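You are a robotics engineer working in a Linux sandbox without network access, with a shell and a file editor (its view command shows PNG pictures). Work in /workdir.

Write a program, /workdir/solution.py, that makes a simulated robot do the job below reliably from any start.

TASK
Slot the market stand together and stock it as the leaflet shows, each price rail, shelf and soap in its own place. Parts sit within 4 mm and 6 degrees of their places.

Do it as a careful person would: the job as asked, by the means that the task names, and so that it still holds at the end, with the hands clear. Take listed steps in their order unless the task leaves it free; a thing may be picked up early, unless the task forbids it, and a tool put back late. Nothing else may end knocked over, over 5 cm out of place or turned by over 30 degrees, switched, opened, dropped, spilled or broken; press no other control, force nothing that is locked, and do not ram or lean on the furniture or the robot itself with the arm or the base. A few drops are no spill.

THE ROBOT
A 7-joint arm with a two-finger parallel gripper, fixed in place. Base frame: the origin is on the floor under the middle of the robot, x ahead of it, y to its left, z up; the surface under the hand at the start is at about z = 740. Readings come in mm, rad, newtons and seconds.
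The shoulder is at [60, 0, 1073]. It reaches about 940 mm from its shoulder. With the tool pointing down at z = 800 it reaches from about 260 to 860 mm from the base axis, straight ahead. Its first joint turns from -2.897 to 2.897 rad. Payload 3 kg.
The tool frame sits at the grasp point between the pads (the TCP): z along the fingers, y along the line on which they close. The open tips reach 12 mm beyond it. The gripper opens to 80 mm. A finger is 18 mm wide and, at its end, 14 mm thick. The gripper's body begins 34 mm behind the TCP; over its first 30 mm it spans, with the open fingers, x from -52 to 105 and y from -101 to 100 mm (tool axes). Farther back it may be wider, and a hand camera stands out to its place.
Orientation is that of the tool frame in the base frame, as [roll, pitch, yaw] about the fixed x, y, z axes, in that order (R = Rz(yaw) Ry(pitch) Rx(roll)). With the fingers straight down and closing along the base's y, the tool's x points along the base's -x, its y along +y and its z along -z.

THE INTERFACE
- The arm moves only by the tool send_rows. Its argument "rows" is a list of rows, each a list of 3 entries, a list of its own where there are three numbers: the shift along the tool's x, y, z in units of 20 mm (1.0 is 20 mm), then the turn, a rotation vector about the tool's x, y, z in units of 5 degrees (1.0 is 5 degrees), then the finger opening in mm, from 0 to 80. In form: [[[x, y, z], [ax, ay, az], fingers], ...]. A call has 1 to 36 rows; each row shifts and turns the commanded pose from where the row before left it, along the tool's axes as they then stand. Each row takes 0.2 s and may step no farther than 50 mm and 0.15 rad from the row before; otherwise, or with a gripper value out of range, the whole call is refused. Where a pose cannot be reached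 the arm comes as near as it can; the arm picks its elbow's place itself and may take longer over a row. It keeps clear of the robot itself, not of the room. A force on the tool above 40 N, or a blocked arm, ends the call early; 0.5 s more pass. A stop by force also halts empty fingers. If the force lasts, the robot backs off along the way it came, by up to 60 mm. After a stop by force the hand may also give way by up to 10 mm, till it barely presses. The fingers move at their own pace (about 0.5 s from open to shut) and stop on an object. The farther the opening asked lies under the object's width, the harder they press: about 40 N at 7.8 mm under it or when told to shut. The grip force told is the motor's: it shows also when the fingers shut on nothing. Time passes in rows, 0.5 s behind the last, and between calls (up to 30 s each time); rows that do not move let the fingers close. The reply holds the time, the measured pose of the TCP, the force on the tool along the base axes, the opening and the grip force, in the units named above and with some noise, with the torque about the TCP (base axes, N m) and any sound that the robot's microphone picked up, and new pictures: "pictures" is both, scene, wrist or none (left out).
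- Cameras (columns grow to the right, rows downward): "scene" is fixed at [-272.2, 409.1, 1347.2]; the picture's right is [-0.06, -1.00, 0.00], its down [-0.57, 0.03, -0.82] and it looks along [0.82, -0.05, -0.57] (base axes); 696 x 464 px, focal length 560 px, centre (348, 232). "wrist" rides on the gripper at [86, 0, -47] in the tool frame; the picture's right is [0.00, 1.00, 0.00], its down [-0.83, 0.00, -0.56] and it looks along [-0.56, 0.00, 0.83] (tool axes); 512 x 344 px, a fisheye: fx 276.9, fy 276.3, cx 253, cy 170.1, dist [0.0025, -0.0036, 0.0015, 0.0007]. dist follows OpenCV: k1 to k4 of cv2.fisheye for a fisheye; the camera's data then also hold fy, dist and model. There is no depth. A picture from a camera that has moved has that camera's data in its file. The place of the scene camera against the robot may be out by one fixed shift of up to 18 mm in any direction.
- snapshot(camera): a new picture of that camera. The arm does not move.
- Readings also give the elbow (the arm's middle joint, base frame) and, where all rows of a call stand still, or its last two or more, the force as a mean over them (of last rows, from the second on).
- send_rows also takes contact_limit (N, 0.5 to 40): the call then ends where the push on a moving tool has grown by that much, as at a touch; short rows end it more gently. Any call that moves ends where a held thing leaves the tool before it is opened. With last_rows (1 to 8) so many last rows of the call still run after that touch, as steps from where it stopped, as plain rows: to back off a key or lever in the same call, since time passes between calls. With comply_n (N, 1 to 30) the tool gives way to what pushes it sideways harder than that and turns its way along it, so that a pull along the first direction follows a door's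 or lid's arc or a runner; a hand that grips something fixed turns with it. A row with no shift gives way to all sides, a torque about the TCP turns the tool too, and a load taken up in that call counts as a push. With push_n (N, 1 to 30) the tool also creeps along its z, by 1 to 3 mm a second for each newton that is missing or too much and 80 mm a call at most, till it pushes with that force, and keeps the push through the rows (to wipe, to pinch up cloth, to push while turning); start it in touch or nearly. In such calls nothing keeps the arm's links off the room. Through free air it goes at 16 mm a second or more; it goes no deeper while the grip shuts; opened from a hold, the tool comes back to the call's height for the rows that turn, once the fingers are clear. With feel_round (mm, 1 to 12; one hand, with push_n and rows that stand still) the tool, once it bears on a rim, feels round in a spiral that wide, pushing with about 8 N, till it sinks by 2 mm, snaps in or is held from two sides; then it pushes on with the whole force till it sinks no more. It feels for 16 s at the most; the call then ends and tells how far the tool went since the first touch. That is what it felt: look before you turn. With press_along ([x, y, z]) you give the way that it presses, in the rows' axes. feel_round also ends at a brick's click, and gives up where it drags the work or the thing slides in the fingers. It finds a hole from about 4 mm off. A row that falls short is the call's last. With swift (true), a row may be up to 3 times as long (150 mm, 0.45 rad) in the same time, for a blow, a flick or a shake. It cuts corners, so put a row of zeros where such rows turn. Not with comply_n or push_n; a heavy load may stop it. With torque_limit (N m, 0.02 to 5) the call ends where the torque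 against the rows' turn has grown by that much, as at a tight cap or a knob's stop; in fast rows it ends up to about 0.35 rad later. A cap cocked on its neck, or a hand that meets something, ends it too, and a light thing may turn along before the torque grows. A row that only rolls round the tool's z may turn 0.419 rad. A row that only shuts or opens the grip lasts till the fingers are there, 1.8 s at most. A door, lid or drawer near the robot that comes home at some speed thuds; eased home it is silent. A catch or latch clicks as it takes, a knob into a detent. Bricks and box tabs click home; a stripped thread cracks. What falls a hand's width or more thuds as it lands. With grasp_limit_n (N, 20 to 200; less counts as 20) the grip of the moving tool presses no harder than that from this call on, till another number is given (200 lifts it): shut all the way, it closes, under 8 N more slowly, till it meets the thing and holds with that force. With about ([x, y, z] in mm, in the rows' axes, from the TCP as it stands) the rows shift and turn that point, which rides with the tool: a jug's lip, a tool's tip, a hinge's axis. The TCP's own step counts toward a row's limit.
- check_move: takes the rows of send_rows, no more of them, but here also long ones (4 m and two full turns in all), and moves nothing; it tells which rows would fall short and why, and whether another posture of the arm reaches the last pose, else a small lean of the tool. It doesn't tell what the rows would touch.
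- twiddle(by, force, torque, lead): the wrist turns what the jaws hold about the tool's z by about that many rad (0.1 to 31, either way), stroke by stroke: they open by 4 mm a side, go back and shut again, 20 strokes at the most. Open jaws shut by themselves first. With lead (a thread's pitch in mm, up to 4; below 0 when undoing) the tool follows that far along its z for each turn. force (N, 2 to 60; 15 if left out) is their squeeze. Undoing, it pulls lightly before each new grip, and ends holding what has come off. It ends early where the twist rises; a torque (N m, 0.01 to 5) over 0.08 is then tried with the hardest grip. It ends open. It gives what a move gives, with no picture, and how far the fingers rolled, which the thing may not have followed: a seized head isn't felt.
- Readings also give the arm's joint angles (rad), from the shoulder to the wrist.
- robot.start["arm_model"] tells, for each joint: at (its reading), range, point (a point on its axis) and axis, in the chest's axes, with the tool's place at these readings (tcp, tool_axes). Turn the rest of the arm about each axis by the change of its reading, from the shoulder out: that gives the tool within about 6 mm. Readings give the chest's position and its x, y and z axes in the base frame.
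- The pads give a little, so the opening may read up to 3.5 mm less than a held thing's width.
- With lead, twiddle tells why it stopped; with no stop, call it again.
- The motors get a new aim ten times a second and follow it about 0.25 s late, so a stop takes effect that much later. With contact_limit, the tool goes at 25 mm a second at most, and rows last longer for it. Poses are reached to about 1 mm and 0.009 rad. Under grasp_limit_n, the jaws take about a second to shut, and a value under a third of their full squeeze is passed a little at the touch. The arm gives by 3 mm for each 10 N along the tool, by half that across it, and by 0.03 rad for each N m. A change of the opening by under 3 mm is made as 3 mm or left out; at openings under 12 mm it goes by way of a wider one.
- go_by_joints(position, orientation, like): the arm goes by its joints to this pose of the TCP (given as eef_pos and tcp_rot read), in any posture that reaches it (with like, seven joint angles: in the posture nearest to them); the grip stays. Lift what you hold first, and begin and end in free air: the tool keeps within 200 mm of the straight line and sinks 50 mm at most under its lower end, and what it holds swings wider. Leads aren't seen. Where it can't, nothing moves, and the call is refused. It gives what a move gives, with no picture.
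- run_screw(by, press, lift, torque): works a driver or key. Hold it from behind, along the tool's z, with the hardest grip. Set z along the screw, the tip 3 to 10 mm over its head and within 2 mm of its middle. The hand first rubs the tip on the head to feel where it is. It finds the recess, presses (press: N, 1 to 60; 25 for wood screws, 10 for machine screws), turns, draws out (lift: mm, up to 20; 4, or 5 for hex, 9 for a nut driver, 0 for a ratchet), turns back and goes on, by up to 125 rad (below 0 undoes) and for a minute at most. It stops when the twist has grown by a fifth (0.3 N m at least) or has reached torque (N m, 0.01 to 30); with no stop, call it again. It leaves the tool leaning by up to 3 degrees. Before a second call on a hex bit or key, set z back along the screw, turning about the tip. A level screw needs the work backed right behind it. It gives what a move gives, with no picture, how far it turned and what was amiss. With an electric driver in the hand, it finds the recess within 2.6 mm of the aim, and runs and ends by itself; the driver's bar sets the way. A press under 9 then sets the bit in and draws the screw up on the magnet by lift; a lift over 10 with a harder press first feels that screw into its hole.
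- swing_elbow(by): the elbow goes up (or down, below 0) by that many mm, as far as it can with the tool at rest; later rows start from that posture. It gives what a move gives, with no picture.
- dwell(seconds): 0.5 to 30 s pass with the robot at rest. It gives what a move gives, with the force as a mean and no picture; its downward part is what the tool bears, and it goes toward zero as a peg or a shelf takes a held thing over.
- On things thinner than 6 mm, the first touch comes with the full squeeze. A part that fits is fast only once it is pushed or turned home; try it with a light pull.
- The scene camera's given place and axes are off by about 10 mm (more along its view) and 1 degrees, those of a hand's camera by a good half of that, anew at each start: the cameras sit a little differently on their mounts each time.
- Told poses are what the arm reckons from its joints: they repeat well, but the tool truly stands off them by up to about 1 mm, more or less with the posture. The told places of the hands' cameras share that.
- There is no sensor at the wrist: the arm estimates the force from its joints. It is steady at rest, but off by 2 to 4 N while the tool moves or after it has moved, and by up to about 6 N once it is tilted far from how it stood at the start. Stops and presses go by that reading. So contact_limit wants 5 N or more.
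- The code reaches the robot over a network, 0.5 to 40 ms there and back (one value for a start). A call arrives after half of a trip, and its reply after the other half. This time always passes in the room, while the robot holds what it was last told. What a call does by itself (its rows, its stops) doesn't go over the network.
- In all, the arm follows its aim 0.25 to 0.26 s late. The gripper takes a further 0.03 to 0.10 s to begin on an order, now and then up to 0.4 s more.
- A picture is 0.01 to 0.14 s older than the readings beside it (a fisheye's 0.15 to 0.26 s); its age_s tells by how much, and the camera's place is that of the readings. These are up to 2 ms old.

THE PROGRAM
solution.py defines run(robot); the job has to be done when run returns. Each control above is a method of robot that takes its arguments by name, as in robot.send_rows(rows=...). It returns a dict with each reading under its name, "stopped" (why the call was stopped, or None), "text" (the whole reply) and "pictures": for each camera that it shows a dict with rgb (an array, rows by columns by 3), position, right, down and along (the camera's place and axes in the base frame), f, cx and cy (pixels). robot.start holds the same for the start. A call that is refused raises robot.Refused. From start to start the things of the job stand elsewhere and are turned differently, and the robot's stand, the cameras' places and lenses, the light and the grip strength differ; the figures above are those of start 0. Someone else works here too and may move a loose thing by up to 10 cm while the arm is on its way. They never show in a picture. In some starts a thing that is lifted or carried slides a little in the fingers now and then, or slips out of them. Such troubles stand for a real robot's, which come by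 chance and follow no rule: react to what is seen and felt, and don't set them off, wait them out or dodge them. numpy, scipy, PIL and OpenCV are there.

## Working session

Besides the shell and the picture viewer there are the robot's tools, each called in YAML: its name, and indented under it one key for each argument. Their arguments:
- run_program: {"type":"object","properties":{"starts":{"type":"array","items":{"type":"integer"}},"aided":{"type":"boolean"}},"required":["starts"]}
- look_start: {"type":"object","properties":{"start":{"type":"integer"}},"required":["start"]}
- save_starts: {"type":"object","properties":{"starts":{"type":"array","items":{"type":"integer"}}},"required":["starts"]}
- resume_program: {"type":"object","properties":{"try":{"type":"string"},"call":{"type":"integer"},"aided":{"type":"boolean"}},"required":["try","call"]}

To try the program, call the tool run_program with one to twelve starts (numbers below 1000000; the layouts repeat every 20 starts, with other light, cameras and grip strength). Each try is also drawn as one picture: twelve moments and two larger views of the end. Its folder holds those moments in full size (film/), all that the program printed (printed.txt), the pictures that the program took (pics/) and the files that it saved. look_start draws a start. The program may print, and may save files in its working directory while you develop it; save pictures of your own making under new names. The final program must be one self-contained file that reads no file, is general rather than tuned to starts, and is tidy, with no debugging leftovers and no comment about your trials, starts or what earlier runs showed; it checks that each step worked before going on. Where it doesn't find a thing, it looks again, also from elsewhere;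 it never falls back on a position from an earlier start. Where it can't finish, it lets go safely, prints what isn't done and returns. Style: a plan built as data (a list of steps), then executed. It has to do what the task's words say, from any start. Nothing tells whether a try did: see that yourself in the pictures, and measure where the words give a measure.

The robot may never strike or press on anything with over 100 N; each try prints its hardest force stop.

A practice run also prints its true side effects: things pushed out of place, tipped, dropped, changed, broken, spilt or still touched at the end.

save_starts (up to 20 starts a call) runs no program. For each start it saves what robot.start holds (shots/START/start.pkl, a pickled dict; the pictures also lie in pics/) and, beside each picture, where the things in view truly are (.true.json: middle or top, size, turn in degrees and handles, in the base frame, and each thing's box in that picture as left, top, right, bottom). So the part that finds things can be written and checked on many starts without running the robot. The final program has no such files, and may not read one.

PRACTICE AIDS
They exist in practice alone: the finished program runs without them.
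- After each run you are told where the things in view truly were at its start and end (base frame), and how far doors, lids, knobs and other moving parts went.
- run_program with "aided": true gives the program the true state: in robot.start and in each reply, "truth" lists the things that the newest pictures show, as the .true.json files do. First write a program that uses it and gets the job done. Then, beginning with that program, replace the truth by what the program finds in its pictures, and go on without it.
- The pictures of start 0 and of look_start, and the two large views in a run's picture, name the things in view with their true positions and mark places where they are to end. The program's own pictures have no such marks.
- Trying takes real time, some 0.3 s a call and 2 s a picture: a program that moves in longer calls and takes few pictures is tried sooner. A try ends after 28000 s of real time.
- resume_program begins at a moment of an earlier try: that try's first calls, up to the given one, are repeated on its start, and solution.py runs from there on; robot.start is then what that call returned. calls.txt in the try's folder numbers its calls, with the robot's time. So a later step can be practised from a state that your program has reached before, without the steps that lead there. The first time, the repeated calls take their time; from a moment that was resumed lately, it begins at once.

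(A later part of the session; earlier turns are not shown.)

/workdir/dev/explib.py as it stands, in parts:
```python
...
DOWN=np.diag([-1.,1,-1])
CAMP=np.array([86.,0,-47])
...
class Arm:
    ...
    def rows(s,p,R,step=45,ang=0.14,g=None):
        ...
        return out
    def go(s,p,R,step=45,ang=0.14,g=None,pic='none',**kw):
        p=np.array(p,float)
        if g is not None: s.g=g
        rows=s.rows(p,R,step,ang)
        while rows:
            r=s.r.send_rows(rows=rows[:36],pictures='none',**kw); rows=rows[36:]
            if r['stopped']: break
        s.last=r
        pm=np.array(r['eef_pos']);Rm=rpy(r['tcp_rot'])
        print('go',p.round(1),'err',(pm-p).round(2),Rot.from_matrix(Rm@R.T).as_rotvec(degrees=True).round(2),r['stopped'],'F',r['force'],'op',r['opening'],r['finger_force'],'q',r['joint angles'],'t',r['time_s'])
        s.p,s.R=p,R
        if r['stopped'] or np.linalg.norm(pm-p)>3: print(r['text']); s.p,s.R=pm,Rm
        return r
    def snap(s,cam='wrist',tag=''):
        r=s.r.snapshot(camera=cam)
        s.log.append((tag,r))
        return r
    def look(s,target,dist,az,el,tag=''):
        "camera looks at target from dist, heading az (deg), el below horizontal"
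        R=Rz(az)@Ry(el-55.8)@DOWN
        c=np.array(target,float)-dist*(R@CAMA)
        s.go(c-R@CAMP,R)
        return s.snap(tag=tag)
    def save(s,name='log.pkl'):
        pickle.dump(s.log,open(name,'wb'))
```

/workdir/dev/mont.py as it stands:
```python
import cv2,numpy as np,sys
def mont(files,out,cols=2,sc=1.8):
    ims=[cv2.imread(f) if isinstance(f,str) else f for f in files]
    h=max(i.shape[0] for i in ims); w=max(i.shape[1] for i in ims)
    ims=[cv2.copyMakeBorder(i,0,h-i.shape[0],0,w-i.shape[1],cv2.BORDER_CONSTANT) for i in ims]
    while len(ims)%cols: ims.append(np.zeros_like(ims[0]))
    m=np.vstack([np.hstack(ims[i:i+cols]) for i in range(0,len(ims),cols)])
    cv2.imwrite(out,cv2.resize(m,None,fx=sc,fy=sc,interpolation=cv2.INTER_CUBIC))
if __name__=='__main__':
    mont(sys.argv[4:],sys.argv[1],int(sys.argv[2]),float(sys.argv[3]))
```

View /workdir/v/a.png

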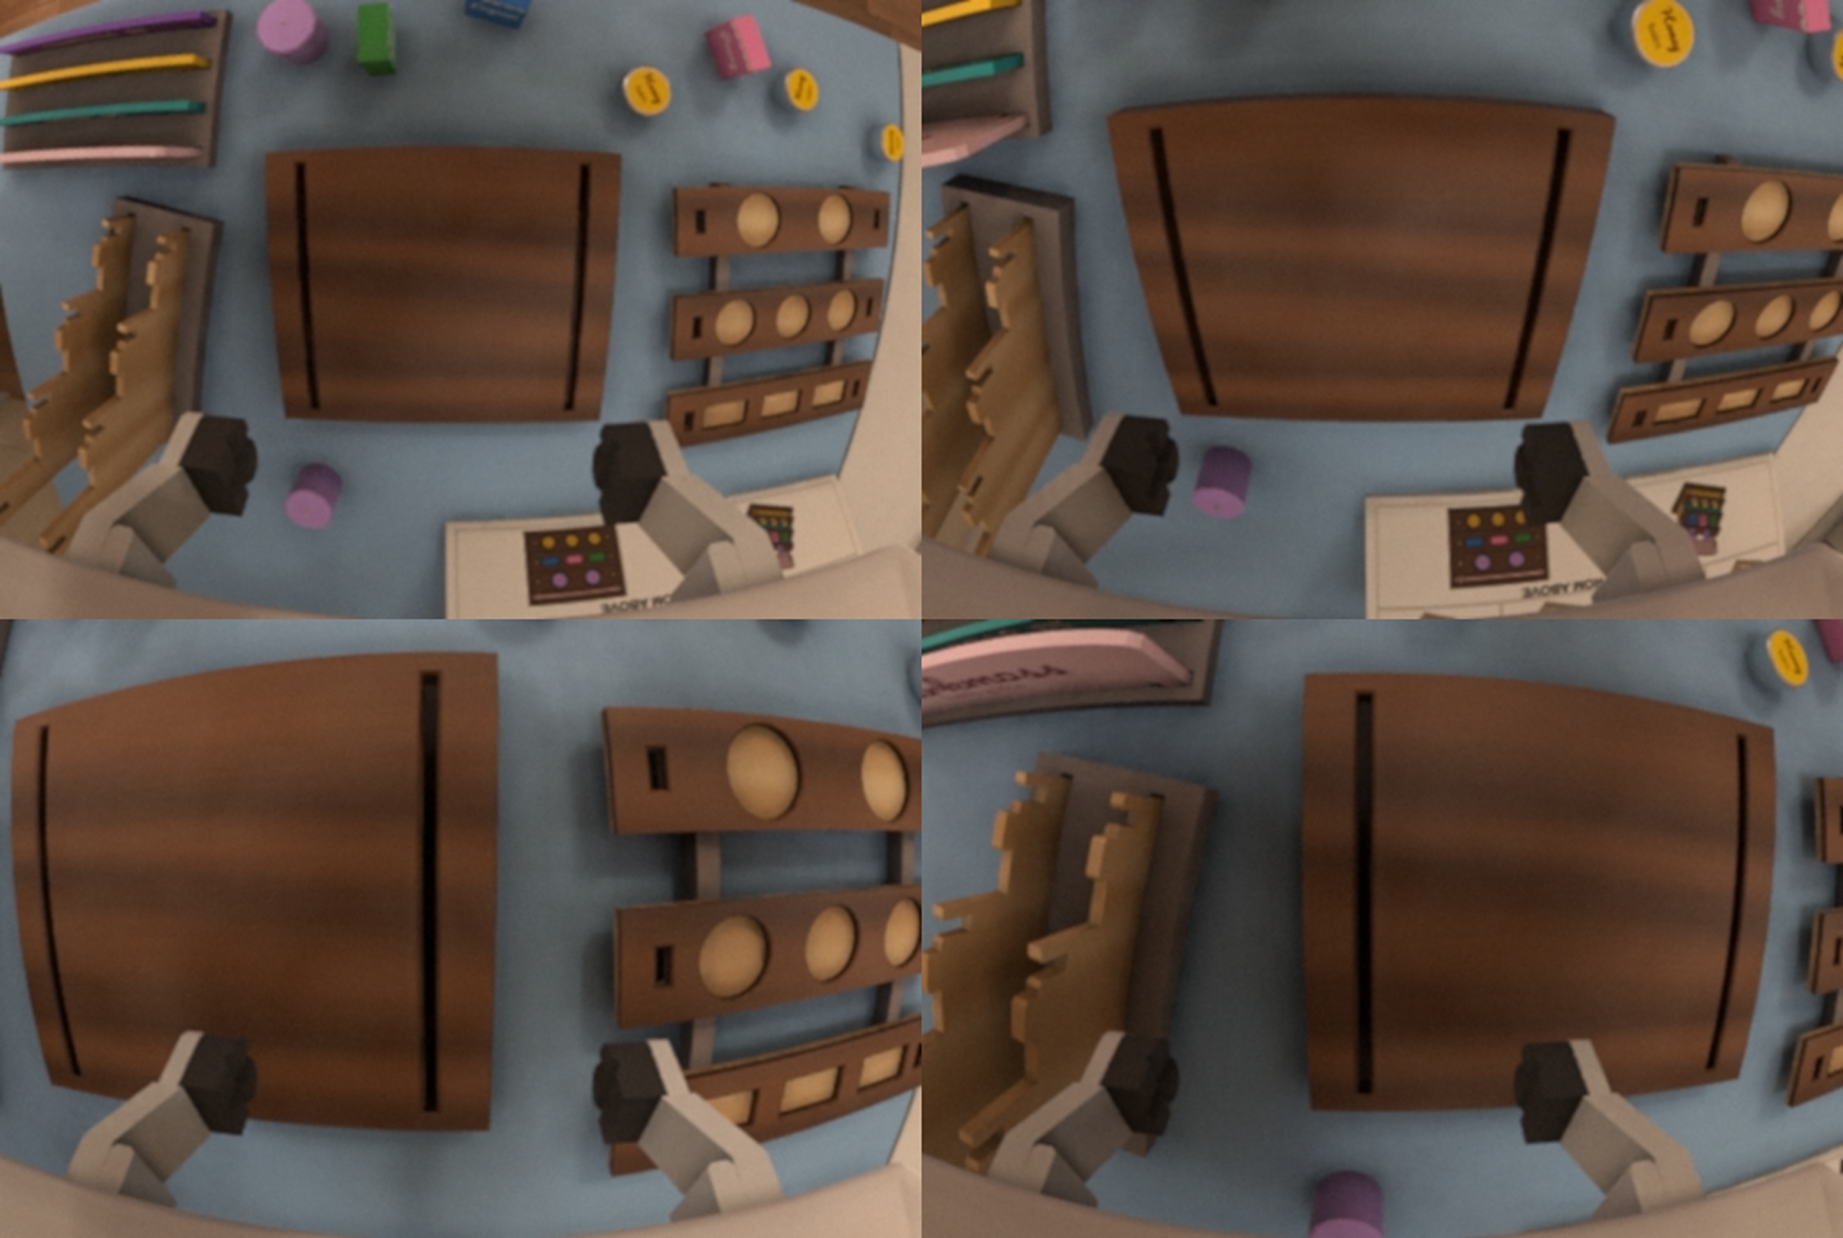

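View /workdir/v/b.png

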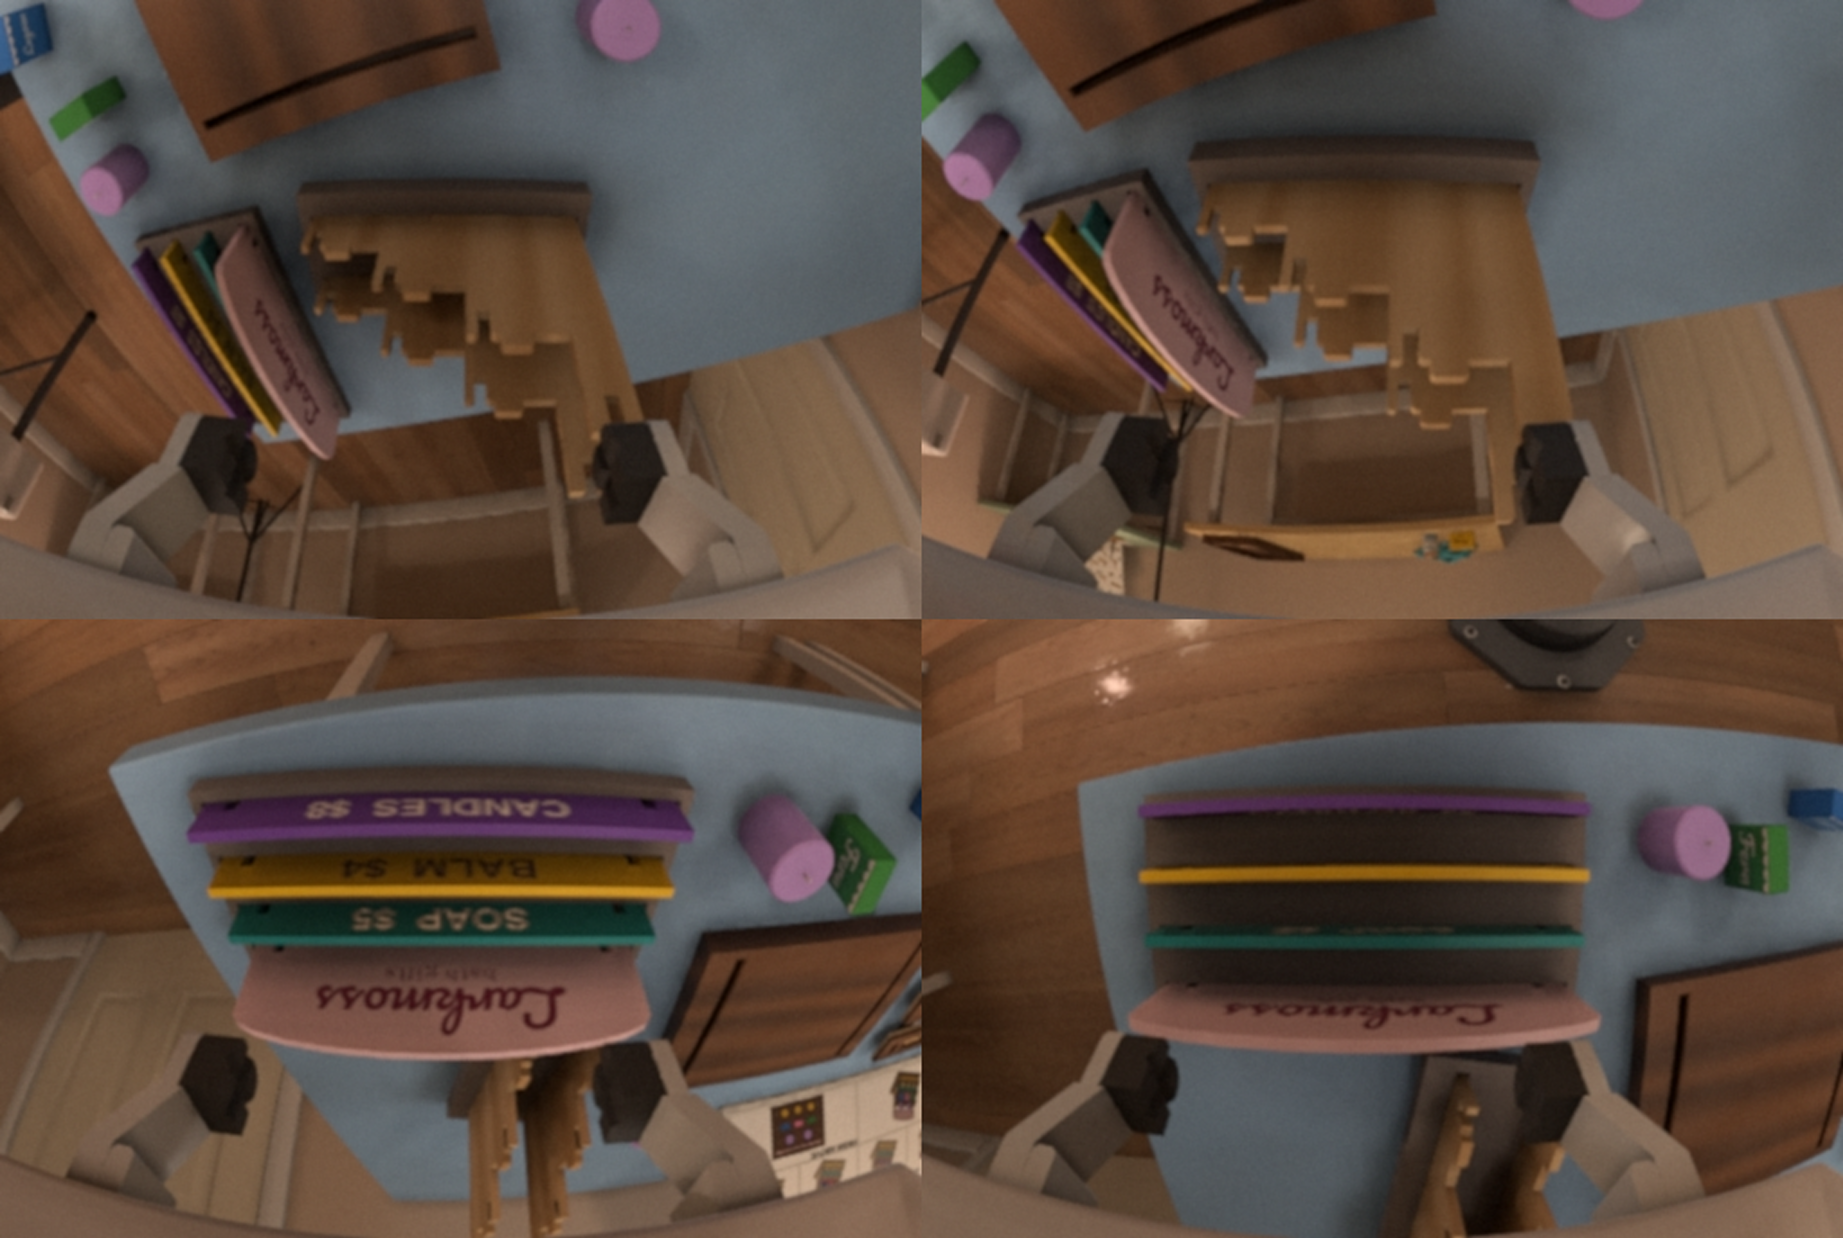

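View /workdir/v/c.png

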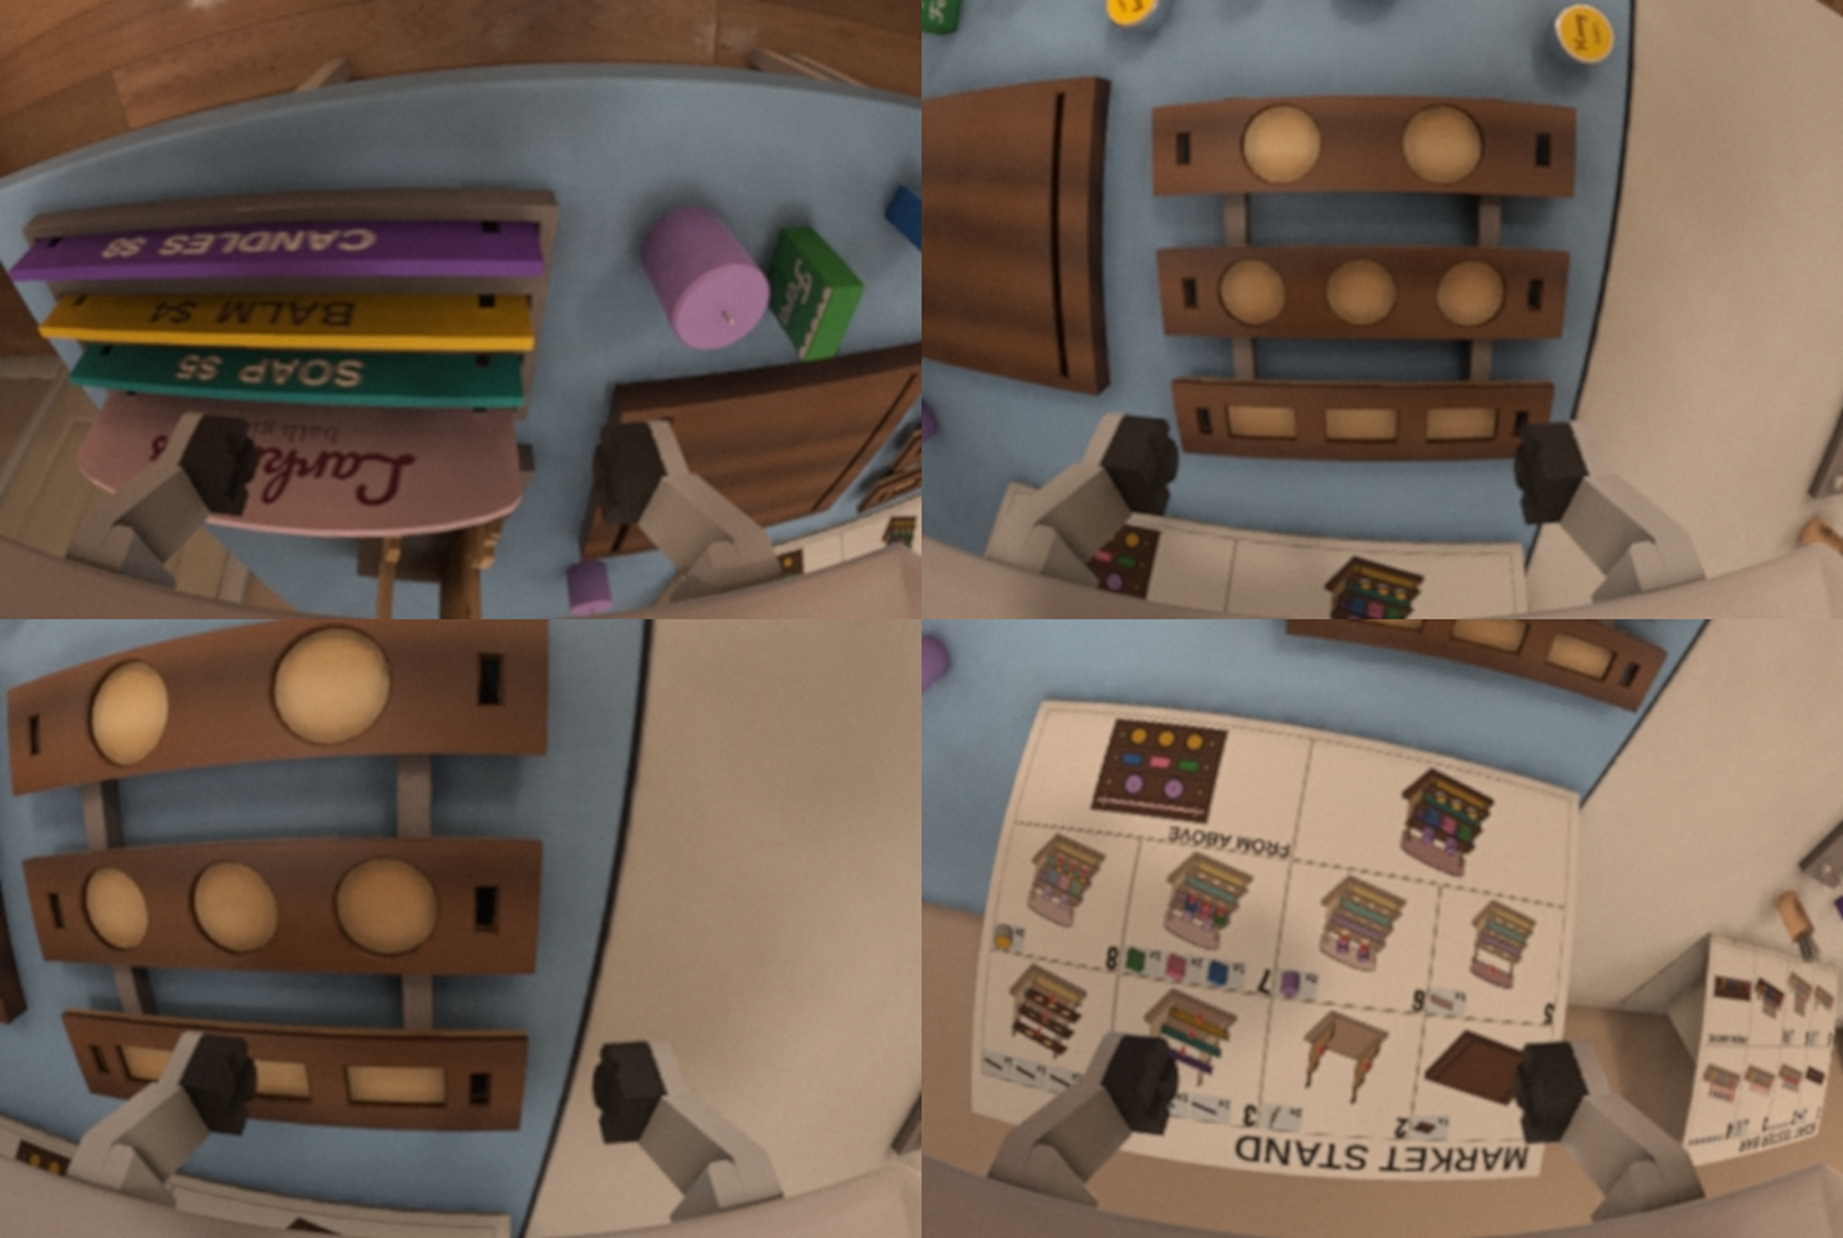

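```bash
cd /workdir; cat > dev/vis.py <<'EOF'
import numpy as np, cv2, pickle
from scipy.spatial.transform import Rotation as Rot
from scipy.optimize import least_squares
from scipy.ndimage import map_coordinates
def Rz(d): return Rot.from_euler('z',d,degrees=True).as_matrix()
def rv(v): return Rot.from_rotvec(v).as_matrix()
class V:
    def __init__(s,pic):
        s.pic=pic; s.rgb=np.asarray(pic['rgb']); s.R0=np.array([pic['right'],pic['down'],pic['along']],float).T
        u,_,vt=np.linalg.svd(s.R0); s.R0=u@vt
        s.p0=np.array(pic['position'],float); s.f=np.array([pic['f'],pic.get('fy',pic['f'])]); s.c=np.array([pic['cx'],pic['cy']])
        s.k=pic.get('dist') if pic.get('model')=='fisheye' else None
        s.cal=np.zeros(10)
        s.im=cv2.GaussianBlur(s.rgb.astype(np.float32),(0,0),0.6)
    def pose(s,cal=None):
        cal=s.cal if cal is None else cal
        return s.R0@rv(cal[3:6]/100), s.p0+s.R0@cal[:3]
    def proj(s,X,cal=None):
        cal=s.cal if cal is None else cal
        R,p=s.pose(cal); Y=(X-p)@R
        if s.k is None: xy=Y[...,:2]/Y[...,2:]
        else:
            r=np.hypot(Y[...,0],Y[...,1])+1e-9; t=np.arctan2(r,Y[...,2]); t2=t*t;k=s.k
            xy=Y[...,:2]*(t*(1+t2*(k[0]+cal[9]/100+t2*(k[1]+t2*(k[2]+t2*k[3]))))/r)[...,None]
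        return xy*s.f*(1+cal[6]/100)+s.c+cal[7:9]
    def sample(s,uv,im=None):
        im=s.im if im is None else im
        return np.stack([map_coordinates(im[...,c],[uv[...,1],uv[...,0]],order=1,mode='nearest') for c in range(3)],-1)
    def ortho(s,O,U,W,ur,wr,res=0.25):
        u=np.arange(ur[0],ur[1],res); w=np.arange(wr[1],wr[0],-res)
        X=np.asarray(O,float)+u[None,:,None]*np.asarray(U,float)+w[:,None,None]*np.asarray(W,float)
        uv=s.proj(X).astype(np.float32)
        return cv2.remap(s.rgb,uv[...,0],uv[...,1],cv2.INTER_CUBIC)
def grid(im,ur,wr,res,step=10,gain=1.0):
    im=np.clip(im*gain,0,255).astype(np.uint8)[...,::-1].copy()
    o=im.copy()
    for u in np.arange(np.ceil(ur[0]/step)*step,ur[1],step):
        x=int(round((u-ur[0])/res)); cv2.line(o,(x,0),(x,im.shape[0]),(255,255,255),1); cv2.putText(im,str(int(u)),(x+2,12),0,0.4,(0,255,255),1); cv2.putText(o,str(int(u)),(x+2,12),0,0.4,(0,255,255),1)
    for w in np.arange(np.ceil(wr[0]/step)*step,wr[1],step):
        y=int(round((wr[1]-w)/res)); cv2.line(o,(0,y),(im.shape[1],y),(255,255,255),1); cv2.putText(im,str(int(w)),(2,y-2),0,0.4,(0,255,255),1); cv2.putText(o,str(int(w)),(2,y-2),0,0.4,(0,255,255),1)
    return cv2.addWeighted(im,0.75,o,0.25,0)
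def load(run):
    L=pickle.load(open(f'/workdir/runs/{run}/log.pkl','rb'))
    return {t:V(r['pictures']['wrist']) for t,r in L if 'wrist' in r['pictures']},L
def finger_free(uv):
    u,v=uv[...,0],uv[...,1]
    return (u>4)&(u<507)&(v>4)&(v<295)&~((v>222)&(((u>30)&(u<152))|((u>320)&(u<445))))
def search(v,uv,n,rng,pol=0):
    t=np.arange(-rng-1,rng+1.01,0.5)
    P=v.sample(uv[:,None,:]+t[None,:,None]*n[:,None,:])
    G=P[:,2:]-P[:,:-2]; g=np.linalg.norm(G,axis=-1); t=t[1:-1]
    pol=np.broadcast_to(pol,len(uv))
    g=np.where((pol[:,None]!=0)&(G.sum(-1)*pol[:,None]<0),0,g)
    i=np.argmax(g[:,1:-1],1)+1; a=np.arange(len(i))
    l,c,r=g[a,i-1],g[a,i],g[a,i+1]
    ok=(c>=l)&(c>=r)&(c>4)
    d=t[i]+0.5*0.5*(l-r)/np.minimum(l-2*c+r,-1e-6)
    return d,ok,c
def segs(S,n):
    "S: (k,2,3); n: samples per seg"
    P=[];D=[]
    for (a,b),m in zip(S,n):
        t=(np.arange(m)+0.5)/m; P.append(a+t[:,None]*(b-a)); D.append(np.tile((b-a)/np.linalg.norm(b-a),(m,1)))
    return np.vstack(P),np.vstack(D)
def rect(cx,cy,w,h,z):
    c=np.array([[cx-w/2,cy-h/2,z],[cx+w/2,cy-h/2,z],[cx+w/2,cy+h/2,z],[cx-w/2,cy+h/2,z]])
    return [(c[i],c[(i+1)%4]) for i in range(4)]
def draw(v,uvs,sc=3,col=(0,255,0)):
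    im=cv2.resize(v.rgb[...,::-1],None,fx=sc,fy=sc,interpolation=cv2.INTER_CUBIC)
    for u in uvs: cv2.circle(im,(int((u[0]+.5)*sc),int((u[1]+.5)*sc)),1,col,-1)
    return im
EOF
cat > dev/t1.py <<'EOF'
import sys; sys.path.insert(0,'dev')
from vis import *
Vs,L=load('003_start0')
ims=[]
for k in ['base1','base2','grooveL','grooveR']:
    R=Rz(-45); ur=(-140,140);wr=(-115,115)
    ims.append(grid(Vs[k].ortho([605,392,760],R[:,0],R[:,1],ur,wr,0.4),ur,wr,0.4,20,1.5))
from mont import mont
mont(ims,'v/a.png',2,1)
EOF
python3 dev/t1.py
```

```text
(no output)
```

View /workdir/v/a.png

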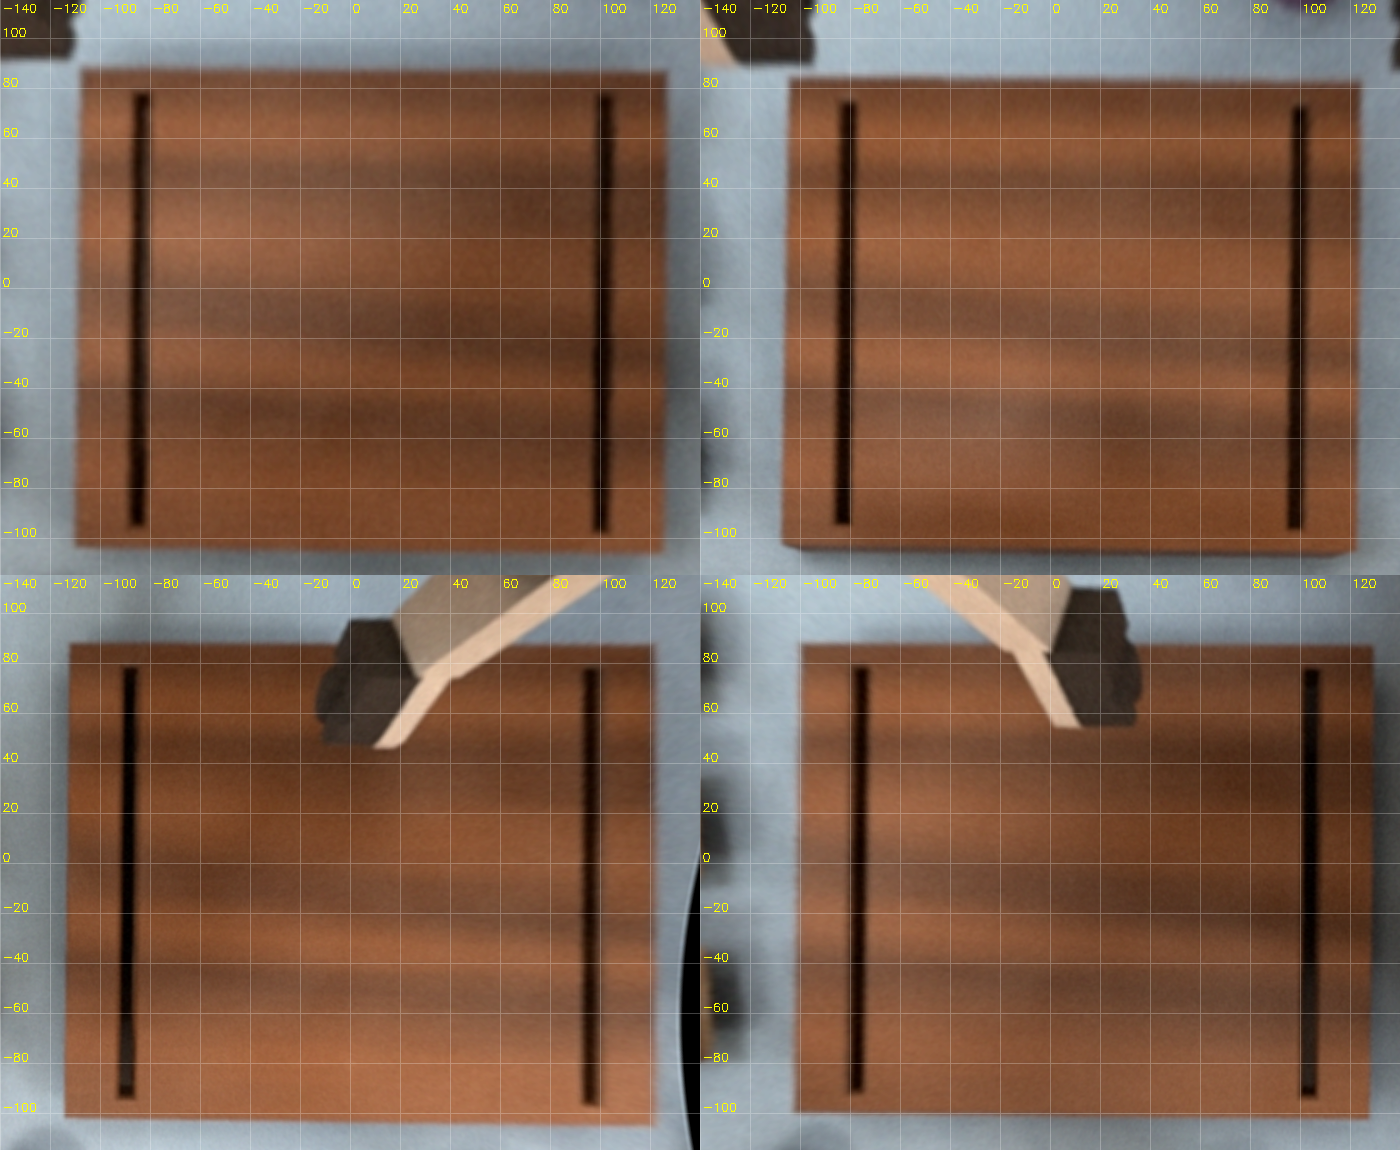

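```bash
cd /workdir; cat > dev/t2.py <<'EOF'
import sys; sys.path.insert(0,'dev')
from vis import *
np.set_printoptions(precision=2,suppress=True,linewidth=150)
Vs,L=load(sys.argv[1] if len(sys.argv)>1 else '003_start0')
keys=['base1','base2','grooveL','grooveR','start','panel1']
def model(x):
    bx,by,bz,yaw,gx,gw,gl,gy=x
    S=rect(0,0,244,200,0)+rect(-gx,gy,gw,gl,0)+rect(gx,gy,gw,gl,0)
    P,D=segs(np.array(S),[30,30,30,30,1,30,1,30,1,30,1,30])
    R=Rz(yaw); N=np.cross(D,[0,0,1.])
    return P@R.T+[bx,by,bz],D@R.T,N@R.T
x=np.r_[np.zeros(10),605,392,760,-45,97,7,181,0]
x[:3]=[0,0,-11]
free=np.ones(18,bool); free[6:10]=False
for it,rng in enumerate([14,10,6,4,3,2,2,2]):
    obs=[]
    P,D,N=model(x[10:])
    for k in keys:
        v=Vs[k]; v.cal=x[:10]; uv=v.proj(P); d=v.proj(P+D*0.5)-uv; n=np.c_[d[:,1],-d[:,0]]; n/=np.linalg.norm(n,axis=1)[:,None]
        n*=np.sign(((v.proj(P+N*0.5)-uv)*n).sum(1))[:,None]
        pol=np.ones(len(P))
        t,ok,c=search(v,uv,n,rng,pol); ok&=finger_free(uv)
        ok[:120]&=((v.pose()[1]-P)*N).sum(1)[:120]<0
        obs.append((v,ok,(uv+t[:,None]*n)[ok],n[ok]))
    if it==6: free[6:10]=True
    def res(y):
        z=x.copy(); z[free]=y; P,_,_=model(z[10:])
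        return np.concatenate([((v.proj(P[ok],z[:10])-q)*n).sum(1) for v,ok,q,n in obs]+[z[:3]/10,z[3:6]/1,[(z[12]-760)/0.1]])
    s=least_squares(res,x[free],loss='soft_l1' if it<3 else 'cauchy',f_scale=0.5); x[free]=s.x
    P,_,_=model(x[10:])
    print(x,[round(float(np.median(abs(((v.proj(P[ok],x[:10])-q)*n).sum(1)))),2) for v,ok,q,n in obs])
    if it==5: np.save('dev/cal0.npy',x[:10])
EOF
python3 dev/t2.py
```

```text
[  6.19   5.27 -10.11  -0.68   0.86  -0.8    0.     0.     0.     0.   604.12 391.12 759.98 -44.94  96.25   6.77 193.05   3.36] [0.36, 0.7, 1.22, 0.38, 0.22, 0.27]
[  4.71   5.5   -9.44  -0.85   1.13  -0.44   0.     0.     0.     0.   605.32 391.03 759.99 -45.12  95.98   6.49 190.61   3.5 ] [0.66, 0.42, 0.82, 0.33, 0.23, 0.34]
[  4.6    5.35  -9.41  -0.91   1.15  -0.43   0.     0.     0.     0.   605.37 391.   759.98 -45.15  95.97   6.46 191.19   4.22] [0.64, 0.44, 0.81, 0.33, 0.19, 0.36]
[  5.5    5.37  -9.97  -0.79   0.97  -0.61   0.     0.     0.     0.   604.76 391.04 759.98 -45.07  95.99   6.53 191.28   4.28] [0.46, 0.35, 1.09, 0.3, 0.19, 0.3]
[  5.57   5.38  -9.99  -0.78   0.96  -0.64   0.     0.     0.     0.   604.7  391.05 759.98 -45.04  96.01   6.55 191.48   4.26] [0.48, 0.35, 1.11, 0.31, 0.19, 0.32]
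[  5.61   5.4  -10.02  -0.77   0.96  -0.65   0.     0.     0.     0.   604.65 391.06 759.98 -45.04  96.02   6.55 191.3    4.27] [0.47, 0.37, 1.11, 0.3, 0.19, 0.32]
[  5.72   6.19  -8.9   -0.37   3.53  -0.3   -0.93   6.84  -0.33   1.4  604.58 391.33 759.98 -45.11  96.13   6.45 190.93   4.04] [0.55, 0.22, 0.44, 0.31, 0.2, 0.36]
[  5.67   6.22  -8.85  -0.38   3.23  -0.33  -0.93   5.96  -0.31   1.39 604.61 391.32 759.98 -45.11  96.09   6.47 190.89   4.1 ] [0.51, 0.23, 0.43, 0.37, 0.21, 0.33]
```

```bash
cd /workdir; python3 - <<'EOF'
s=open('dev/explib.py').read()
s=s.replace("        rows=s.rows(p,R,step,ang)\n","        rows=s.rows(p,R,step,ang)+[[[0,0,0],[0,0,0],float(s.g)]]*still\n").replace("g=None,pic='none',**kw","g=None,still=0,quiet=False,**kw")
s=s.replace("s.go(c-R@CAMP,R)","s.go(c-R@CAMP,R,still=3,quiet=True)").replace("        print('go'","        if not quiet: print('go'")
s=s.replace("s.log.append((tag,r))","r['last']={k:v for k,v in s.last.items() if k!='pictures'}; s.log.append((tag,r))")
open('dev/explib.py','w').write(s)
EOF
cat > dev/e2.py <<'EOF'
def run(robot):
    a=Arm(robot)
    a.log.append(('start',robot.start))
    B=[605,392,760]
    a.look(B,330,45,75,'b1')
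    a.look(B,250,45,56,'b2')
    a.look(B,250,90,70,'b3')
    a.look(B,250,135,70,'b4')
    a.look(B,250,45,80,'b5')
    a.look(B,250,-10,70,'b6')
    a.look(B,250,-60,65,'b7')
    a.look(B,190,0,75,'b8')
    a.look([605-70-42,392+70-42,760],130,45,75,'gL')
    a.look([605+70-42,392-70-42,760],130,45,75,'gR')
    a.go([560,420,1000],Rz(0)@DOWN)
    u=np.array([np.cos(np.radians(29)),np.sin(np.radians(29)),0]); P=np.array([782,270,0.])
    a.look(P+[0,0,850],230,-61,25,'p1')
    a.look(P-50*u+[0,0,810],150,-61,25,'p2')
    a.look(P+10*u+[0,0,850],150,-61,20,'p3')
    a.look(P+50*u+[0,0,900],150,-61,15,'p4')
    a.look(P+0*u+[0,0,850],220,-20,40,'p5')
    a.go([600,250,1000],Rz(0)@DOWN)
    a.look(P-20*u+[0,0,830],220,29,50,'p6')
    a.look([690,75,770],230,39,45,'r1')
    a.look([690,75,770],230,39,80,'r2')
    a.look([690,75,770],250,80,55,'r3')
    a.look([727,107,800],210,39,25,'r4')
    a.go([500,350,1000],Rz(30)@DOWN)
    a.look([412,606,760],260,50,75,'s1')
    a.look([361-70,545+59,760],130,50,75,'s2')
    a.look([361+70,545-59,760],130,50,75,'s3')
    a.look([412+60,606-50,760],160,50,60,'s4')
    a.look([412,606,760],220,110,50,'s5')
    a.go([500,350,950],Rz(30)@DOWN)
    for d in [(0.5,0,0),(0.5,0,0),(0.5,0,0),(0.5,0,0),(-0.5,0,0),(-0.5,0,0),(-0.5,0,0),(0,.3,0),(0,.3,0),(0,.3,0),(0,-.3,0),(0,-.3,0),(0,0,-10),(0,0,-10),(0,0,10),(0,0,10),(0,0,0)]:
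        a.go(a.p+d,a.R,still=2)
    a.save()
EOF
cat dev/explib.py dev/e2.py > solution.py
```

```text
(no output)
```

run_program:
  starts: [0]

```text
start 0: the program ran to its end; ended at 86 s after 71 calls; force stops 0; side effects: none; picture: runs/004_start0/film.png
truly, at the start (base frame, mm): stand base middle [605.0, 392.0, 750.0], turned -45.0 degrees; stepped side panel middle [782.0, 270.0, 839.0], turned -61.0 degrees; stepped side panel middle [808.0, 224.0, 839.0], turned -61.0 degrees; price rail middle [676.0, 65.0, 761.0], turned -51.0 degrees; price rail middle [701.0, 86.0, 761.0], turned -51.0 degrees; price rail middle [650.0, 44.0, 761.0], turned -51.0 degrees; arched sign middle [727.0, 107.0, 784.0], turned -51.0 degrees; tin shelf middle [412.0, 606.0, 758.0], turned -40.0 degrees; soap shelf middle [463.0, 668.0, 758.0], turned -40.0 degrees; candle shelf middle [361.0, 545.0, 758.0], turned -40.0 degrees; balm tin middle [222.0, 569.0, 751.0], turned -122.0 degrees; guest soap middle [513.0, 241.0, 763.0], turned 46.0 degrees; balm tin middle [288.0, 470.0, 751.0], turned -145.0 degrees; guest soap middle [321.0, 410.0, 763.0], turned -113.0 degrees; balm tin middle [402.0, 388.0, 751.0], turned 75.0 degrees; guest soap middle [437.0, 275.0, 763.0], turned 119.0 degrees
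truly, at the end (base frame, mm): stand base middle [605.0, 392.0, 750.0], turned -45.0 degrees; stepped side panel middle [782.0, 270.0, 839.0], turned -61.0 degrees; stepped side panel middle [808.0, 224.0, 839.0], turned -61.0 degrees; price rail middle [676.0, 65.0, 761.0], turned -51.0 degrees; price rail middle [701.0, 86.0, 761.0], turned -51.0 degrees; price rail middle [650.0, 44.0, 761.0], turned -51.0 degrees; arched sign middle [727.0, 107.0, 784.0], turned -51.0 degrees; tin shelf middle [412.0, 606.0, 758.0], turned -40.0 degrees; soap shelf middle [463.0, 668.0, 758.0], turned -40.0 degrees; candle shelf middle [361.0, 545.0, 758.0], turned -40.0 degrees; balm tin middle [222.0, 569.0, 751.0], turned -122.0 degrees; guest soap middle [513.0, 241.0, 763.0], turned 46.0 degrees; balm tin middle [288.0, 470.0, 751.0], turned -145.0 degrees; guest soap middle [321.0, 410.0, 763.0], turned -113.0 degrees; balm tin middle [402.0, 388.0, 751.0], turned 75.0 degrees; guest soap middle [437.0, 275.0, 763.0], turned 119.0 degrees
0.12 -0.39 -0.  ] None F [0.0, -0.1, -0.1] op 80.1 0.0 q [0.604, 0.194, 0.07, 2.155, -0.023, 0.789, 0.166] t 68.7
go [501.5 350.  950. ] err [-0.2 -0.2  0.2] [ 0.12 -0.39 -0.  ] None F [0.9, 0.2, -0.3] op 80.1 0.0 q [0.604, 0.195, 0.068, 2.152, -0.023, 0.789, 0.164] t 69.8
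go [502. 350. 950.] err [-0.8 -0.2  0.2] [ 0.12 -0.39 -0.  ] None F [0.9, 0.2, -0.3] op 80.1 0.0 q [0.604, 0.195, 0.068, 2.152, -0.023, 0.789, 0.164] t 70.9
go [501.5 350.  950. ] err [-0.3 -0.2  0.2] [ 0.12 -0.39 -0.  ] None F [0.8, 0.3, -0.3] op 80.1 0.0 q [0.604, 0.195, 0.068, 2.152, -0.023, 0.789, 0.164] t 72.0
go [501. 350. 950.] err [-0.9 -0.1  0.4] [ 0.12 -0.39 -0.  ] None F [0.8, 0.9, -0.6] op 80.1 0.1 q [0.604, 0.194, 0.07, 2.155, -0.023, 0.789, 0.166] t 73.2
go [500.5 350.  950. ] err [-0.4 -0.1  0.4] [ 0.12 -0.39 -0.  ] None F [0.8, 0.9, -0.7] op 80.1 0.1 q [0.604, 0.194, 0.07, 2.155, -0.023, 0.789, 0.166] t 74.3
go [500.5 350.3 950. ] err [-0.4 -0.4  0.4] [ 0.12 -0.39 -0.  ] None F [0.7, 1.0, -0.7] op 80.1 0.1 q [0.604, 0.194, 0.07, 2.155, -0.023, 0.789, 0.166] t 75.4
go [500.5 350.6 950. ] err [-0.3  0.4  0.4] [ 0.12 -0.39 -0.  ] None F [0.2, 1.2, -0.8] op 80.1 0.1 q [0.606, 0.195, 0.07, 2.152, -0.023, 0.789, 0.168] t 76.5
go [500.5 350.9 950. ] err [-0.3  0.1  0.5] [ 0.12 -0.39 -0.  ] None F [0.2, 1.2, -0.9] op 80.1 0.0 q [0.606, 0.195, 0.07, 2.152, -0.023, 0.789, 0.168] t 77.7
go [500.5 350.6 950. ] err [-0.3  0.4  0.5] [ 0.12 -0.39 -0.  ] None F [0.2, 1.2, -0.8] op 80.1 0.1 q [0.606, 0.195, 0.07, 2.152, -0.023, 0.789, 0.168] t 78.8
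go [500.5 350.3 950. ] err [-0.3  0.7  0.5] [ 0.12 -0.39 -0.  ] None F [0.2, 1.2, -0.8] op 80.1 0.0 q [0.606, 0.195, 0.07, 2.152, -0.023, 0.789, 0.168] t 79.9
go [500.5 350.3 940. ] err [-0.5  0.3  0.2] [ 0.06 -0.29 -0.  ] None F [0.2, 0.6, 0.2] op 80.1 0.1 q [0.604, 0.211, 0.07, 2.161, -0.026, 0.764, 0.168] t 81.0
go [500.5 350.3 930. ] err [-0.2  0.6  0.4] [ 0.12 -0.39 -0.  ] None F [1.6, -0.1, -2.0] op 80.1 0.1 q [0.604, 0.229, 0.07, 2.164, -0.028, 0.742, 0.169] t 82.2
go [500.5 350.3 940. ] err [-0.4  0.3  0.4] [ 0.06 -0.29 -0.  ] None F [-0.7, 0.2, -1.0] op 80.1 0.1 q [0.604, 0.211, 0.072, 2.159, -0.026, 0.766, 0.169] t 83.3
go [500.5 350.3 950. ] err [-0.4  0.2  0. ] [ 0.12 -0.39 -0.  ] None F [0.4, 0.2, -1.4] op 80.1 0.1 q [0.602, 0.195, 0.073, 2.154, -0.024, 0.787, 0.168] t 84.4
go [500.5 350.3 950. ] err [-0.4  0.2 -0.1] [ 0.12 -0.39 -0.  ] None F [0.4, 0.2, -1.4] op 80.1 0.1 q [0.602, 0.195, 0.073, 2.154, -0.024, 0.787, 0.168] t 85.5
```

```bash
cd /workdir; head -20 runs/004_start0/printed.txt | cut -c1-220; sed -i "s/keys=\[.*/keys=['b%d'%i for i in range(1,9)]+['gL','gR']/; s/^x\[:3\]=.*/x[:6]=[5.6,5.4,-10,-.77,.96,-.65]; x[14]=96/; s/enumerate(\[14,10,6,4,3,2,2,2\])/enumerate([4,3,3,2,2,2,2,2,2])/" dev/t2.py; python3 dev/t2.py 004_start0
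```

```text
go [ 560.  420. 1000.] err [-0.4 -0.8  0.2] [-0.02 -0.11 -0.49] None F [1.7, -0.9, -2.1] op 80.1 0.1 q [0.873, 0.384, -0.197, 1.74, 0.084, 1.025, 0.654] t 26.9
time_s: 34.1
eef_pos: [794.6, 330.8, 951.8]
tcp_rot: [3.138, 0.693, 2.073]
force: [-1.3, -3.0, -0.1]
torque: [-0.02, -0.07, 0.05]
opening: 80.1
finger_force: 0.1
joint angles: [0.764, 1.246, -0.586, 0.578, -0.141, 1.408, 1.637]
elbow: [324.0, 188.9, 1109.0]
out of reach, approached as far as the arm can: row 2 (row 2: the arm is stretched; short by 12.0 mm and 0.017 rad)
joints allow a turn about the tool's z of: [0.524, -5.236]
chest position: [0.1, -0.0, 1072.9]
chest axes: [[1.0, 0.0, -0.0001], [0.0, 1.0, 0.0], [0.0001, 0.0, 1.0]]
go [ 600.  250. 1000.] err [ 0.1 -0.1 -0.3] [ 0.09 -0.29  0.21] None F [2.1, 0.1, -1.2] op 80.1 0.0 q [0.754, 0.222, -0.337, 1.988, 0.089, 0.939, 0.37] t 37.9
go [ 500.  350. 1000.] err [ 0.1 -0.6 -0.1] [ 0.22 -0.2   0.11] None F [1.3, -1.1, -0.9] op 80.1 0.0 q [0.679, 0.119, -0.009, 2.114, 0.002, 0.906, 0.145] t 52.2
go [500. 350. 950.] err [-0.9 -0.2  0.4] [ 0.23 -0.33 -0.29] None F [0.8, -0.1, -0.5] op 80.1 0.1 q [0.606, 0.19, 0.07, 2.159, -0.021, 0.785, 0.169] t 66.4
go [500.5 350.  950. ] err [-0.2  0.1  0.4] [ 0.06 -0.29 -0.  ] None F [0.0, -0.1, -0.1] op 80.1 0.0 q [0.604, 0.194, 0.07, 2.155, -0.023, 0.789, 0.166] t 67.5
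go [501. 350. 950.] err [-0.8  0.1  0.4] [ 0.12 -0.39 -0.  ] None F [0.0, -0.1, -0.1] op 80.1 0.0 q [0.604, 0.194, 0.07, 2.155, -0.023, 0.789, 0.166] t 68.7
go [501.5 350.  950. ] err [-0.2 -0.2  0.2] [ 0.12 -0.39 -0.  ] None F [0.9, 0.2, -0.3] op 80.1 0.0 q [0.604, 0.195, 0.068, 2.152, -0.023, 0.789, 0.164] t 69.8
[  6.86   6.11  -9.78  -0.6    0.86  -0.93   0.     0.     0.     0.   604.12 391.95 759.98 -44.94  95.94   6.8  181.23  -0.5 ] [0.14, 0.14, 0.15, 0.18, 0.14, 0.2, 0.27, 0.24, 0.32, 0.36]
[  6.85   6.1   -9.79  -0.6    0.87  -0.93   0.     0.     0.     0.   604.12 391.95 759.99 -44.94  95.94   6.81 181.14  -0.54] [0.14, 0.14, 0.15, 0.21, 0.14, 0.22, 0.29, 0.21, 0.33, 0.36]
[  6.86   6.1   -9.79  -0.6    0.87  -0.94   0.     0.     0.     0.   604.12 391.95 759.99 -44.95  95.94   6.81 181.16  -0.53] [0.14, 0.13, 0.14, 0.21, 0.15, 0.21, 0.3, 0.2, 0.32, 0.36]
[  6.92   6.13  -9.79  -0.59   0.85  -0.95   0.     0.     0.     0.   604.14 391.94 759.99 -44.94  95.93   6.79 181.29  -0.65] [0.15, 0.13, 0.14, 0.2, 0.14, 0.22, 0.29, 0.21, 0.29, 0.35]
[  6.91   6.13  -9.78  -0.59   0.85  -0.95   0.     0.     0.     0.   604.14 391.94 759.99 -44.94  95.92   6.79 181.31  -0.64] [0.15, 0.13, 0.14, 0.2, 0.14, 0.23, 0.29, 0.21, 0.29, 0.35]
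[  6.91   6.13  -9.78  -0.59   0.85  -0.95   0.     0.     0.     0.   604.14 391.94 759.99 -44.94  95.92   6.78 181.29  -0.65] [0.15, 0.13, 0.14, 0.2, 0.14, 0.24, 0.29, 0.21, 0.29, 0.35]
[  6.9    5.94  -9.87  -0.08   0.87  -0.94   0.04   0.07  -1.55  -0.   604.13 391.93 759.99 -44.94  95.91   6.79 181.32  -0.6 ] [0.15, 0.13, 0.14, 0.2, 0.14, 0.23, 0.3, 0.21, 0.29, 0.32]
[  6.9    5.95  -9.83  -0.09   0.89  -0.95   0.03   0.1   -1.53  -0.01 604.13 391.94 759.99 -44.94  95.91   6.79 181.3   -0.63] [0.15, 0.13, 0.15, 0.2, 0.14, 0.23, 0.3, 0.21, 0.28, 0.34]
[  6.9    5.95  -9.83  -0.09   0.87  -0.95   0.03   0.06  -1.52  -0.01 604.13 391.94 759.99 -44.94  95.91   6.79 181.34  -0.61] [0.16, 0.13, 0.15, 0.2, 0.14, 0.23, 0.29, 0.2, 0.28, 0.33]
```

```bash
cd /workdir; cat > dev/t3.py <<'EOF'
import sys; sys.path.insert(0,'dev')
from vis import *
from mont import mont
Vs,L=load('004_start0'); cal=np.load('dev/cal0.npy')
for v in Vs.values(): v.cal=cal
def gam(im,g=0.6): return 255*(im/255.)**g
ims=[]
R=Rz(-44.94)
for k,ur,wr in [('gL',(-126,-76),(-105,-55)),('gR',(76,126),(-105,-55)),('b8',(-126,-76),(-105,-55))]:
    ims.append(grid(gam(Vs[k].ortho([604.14,391.94,760],R[:,0],R[:,1],ur,wr,0.1)),ur,wr,0.1,5,1.4))
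R=Rz(-40)
for k,ur,wr in [('s2',(-120,-70),(-28,28)),('s3',(70,120),(-28,28)),('s4',(70,120),(-28,28))]:
    ims.append(grid(gam(Vs[k].ortho([361,545,763],R[:,0],R[:,1],ur,wr,0.1)),ur,wr,0.1,5,1.4))
mont(ims,'v/a.png',3,1)
ims=[]
R=Rz(-61); O=np.array([782,270,744])-3*R[:,0]
for k in ['p1','p2','p3','p4']:
    ur=(-100,100); wr=(0,200)
    ims.append(grid(gam(Vs[k].ortho(O,R[:,1],[0,0,1],ur,wr,0.25),0.8),ur,wr,0.25,10,1.5))
mont(ims,'v/b.png',2,1)
EOF
python3 dev/t3.py
```

```text
(no output)
```

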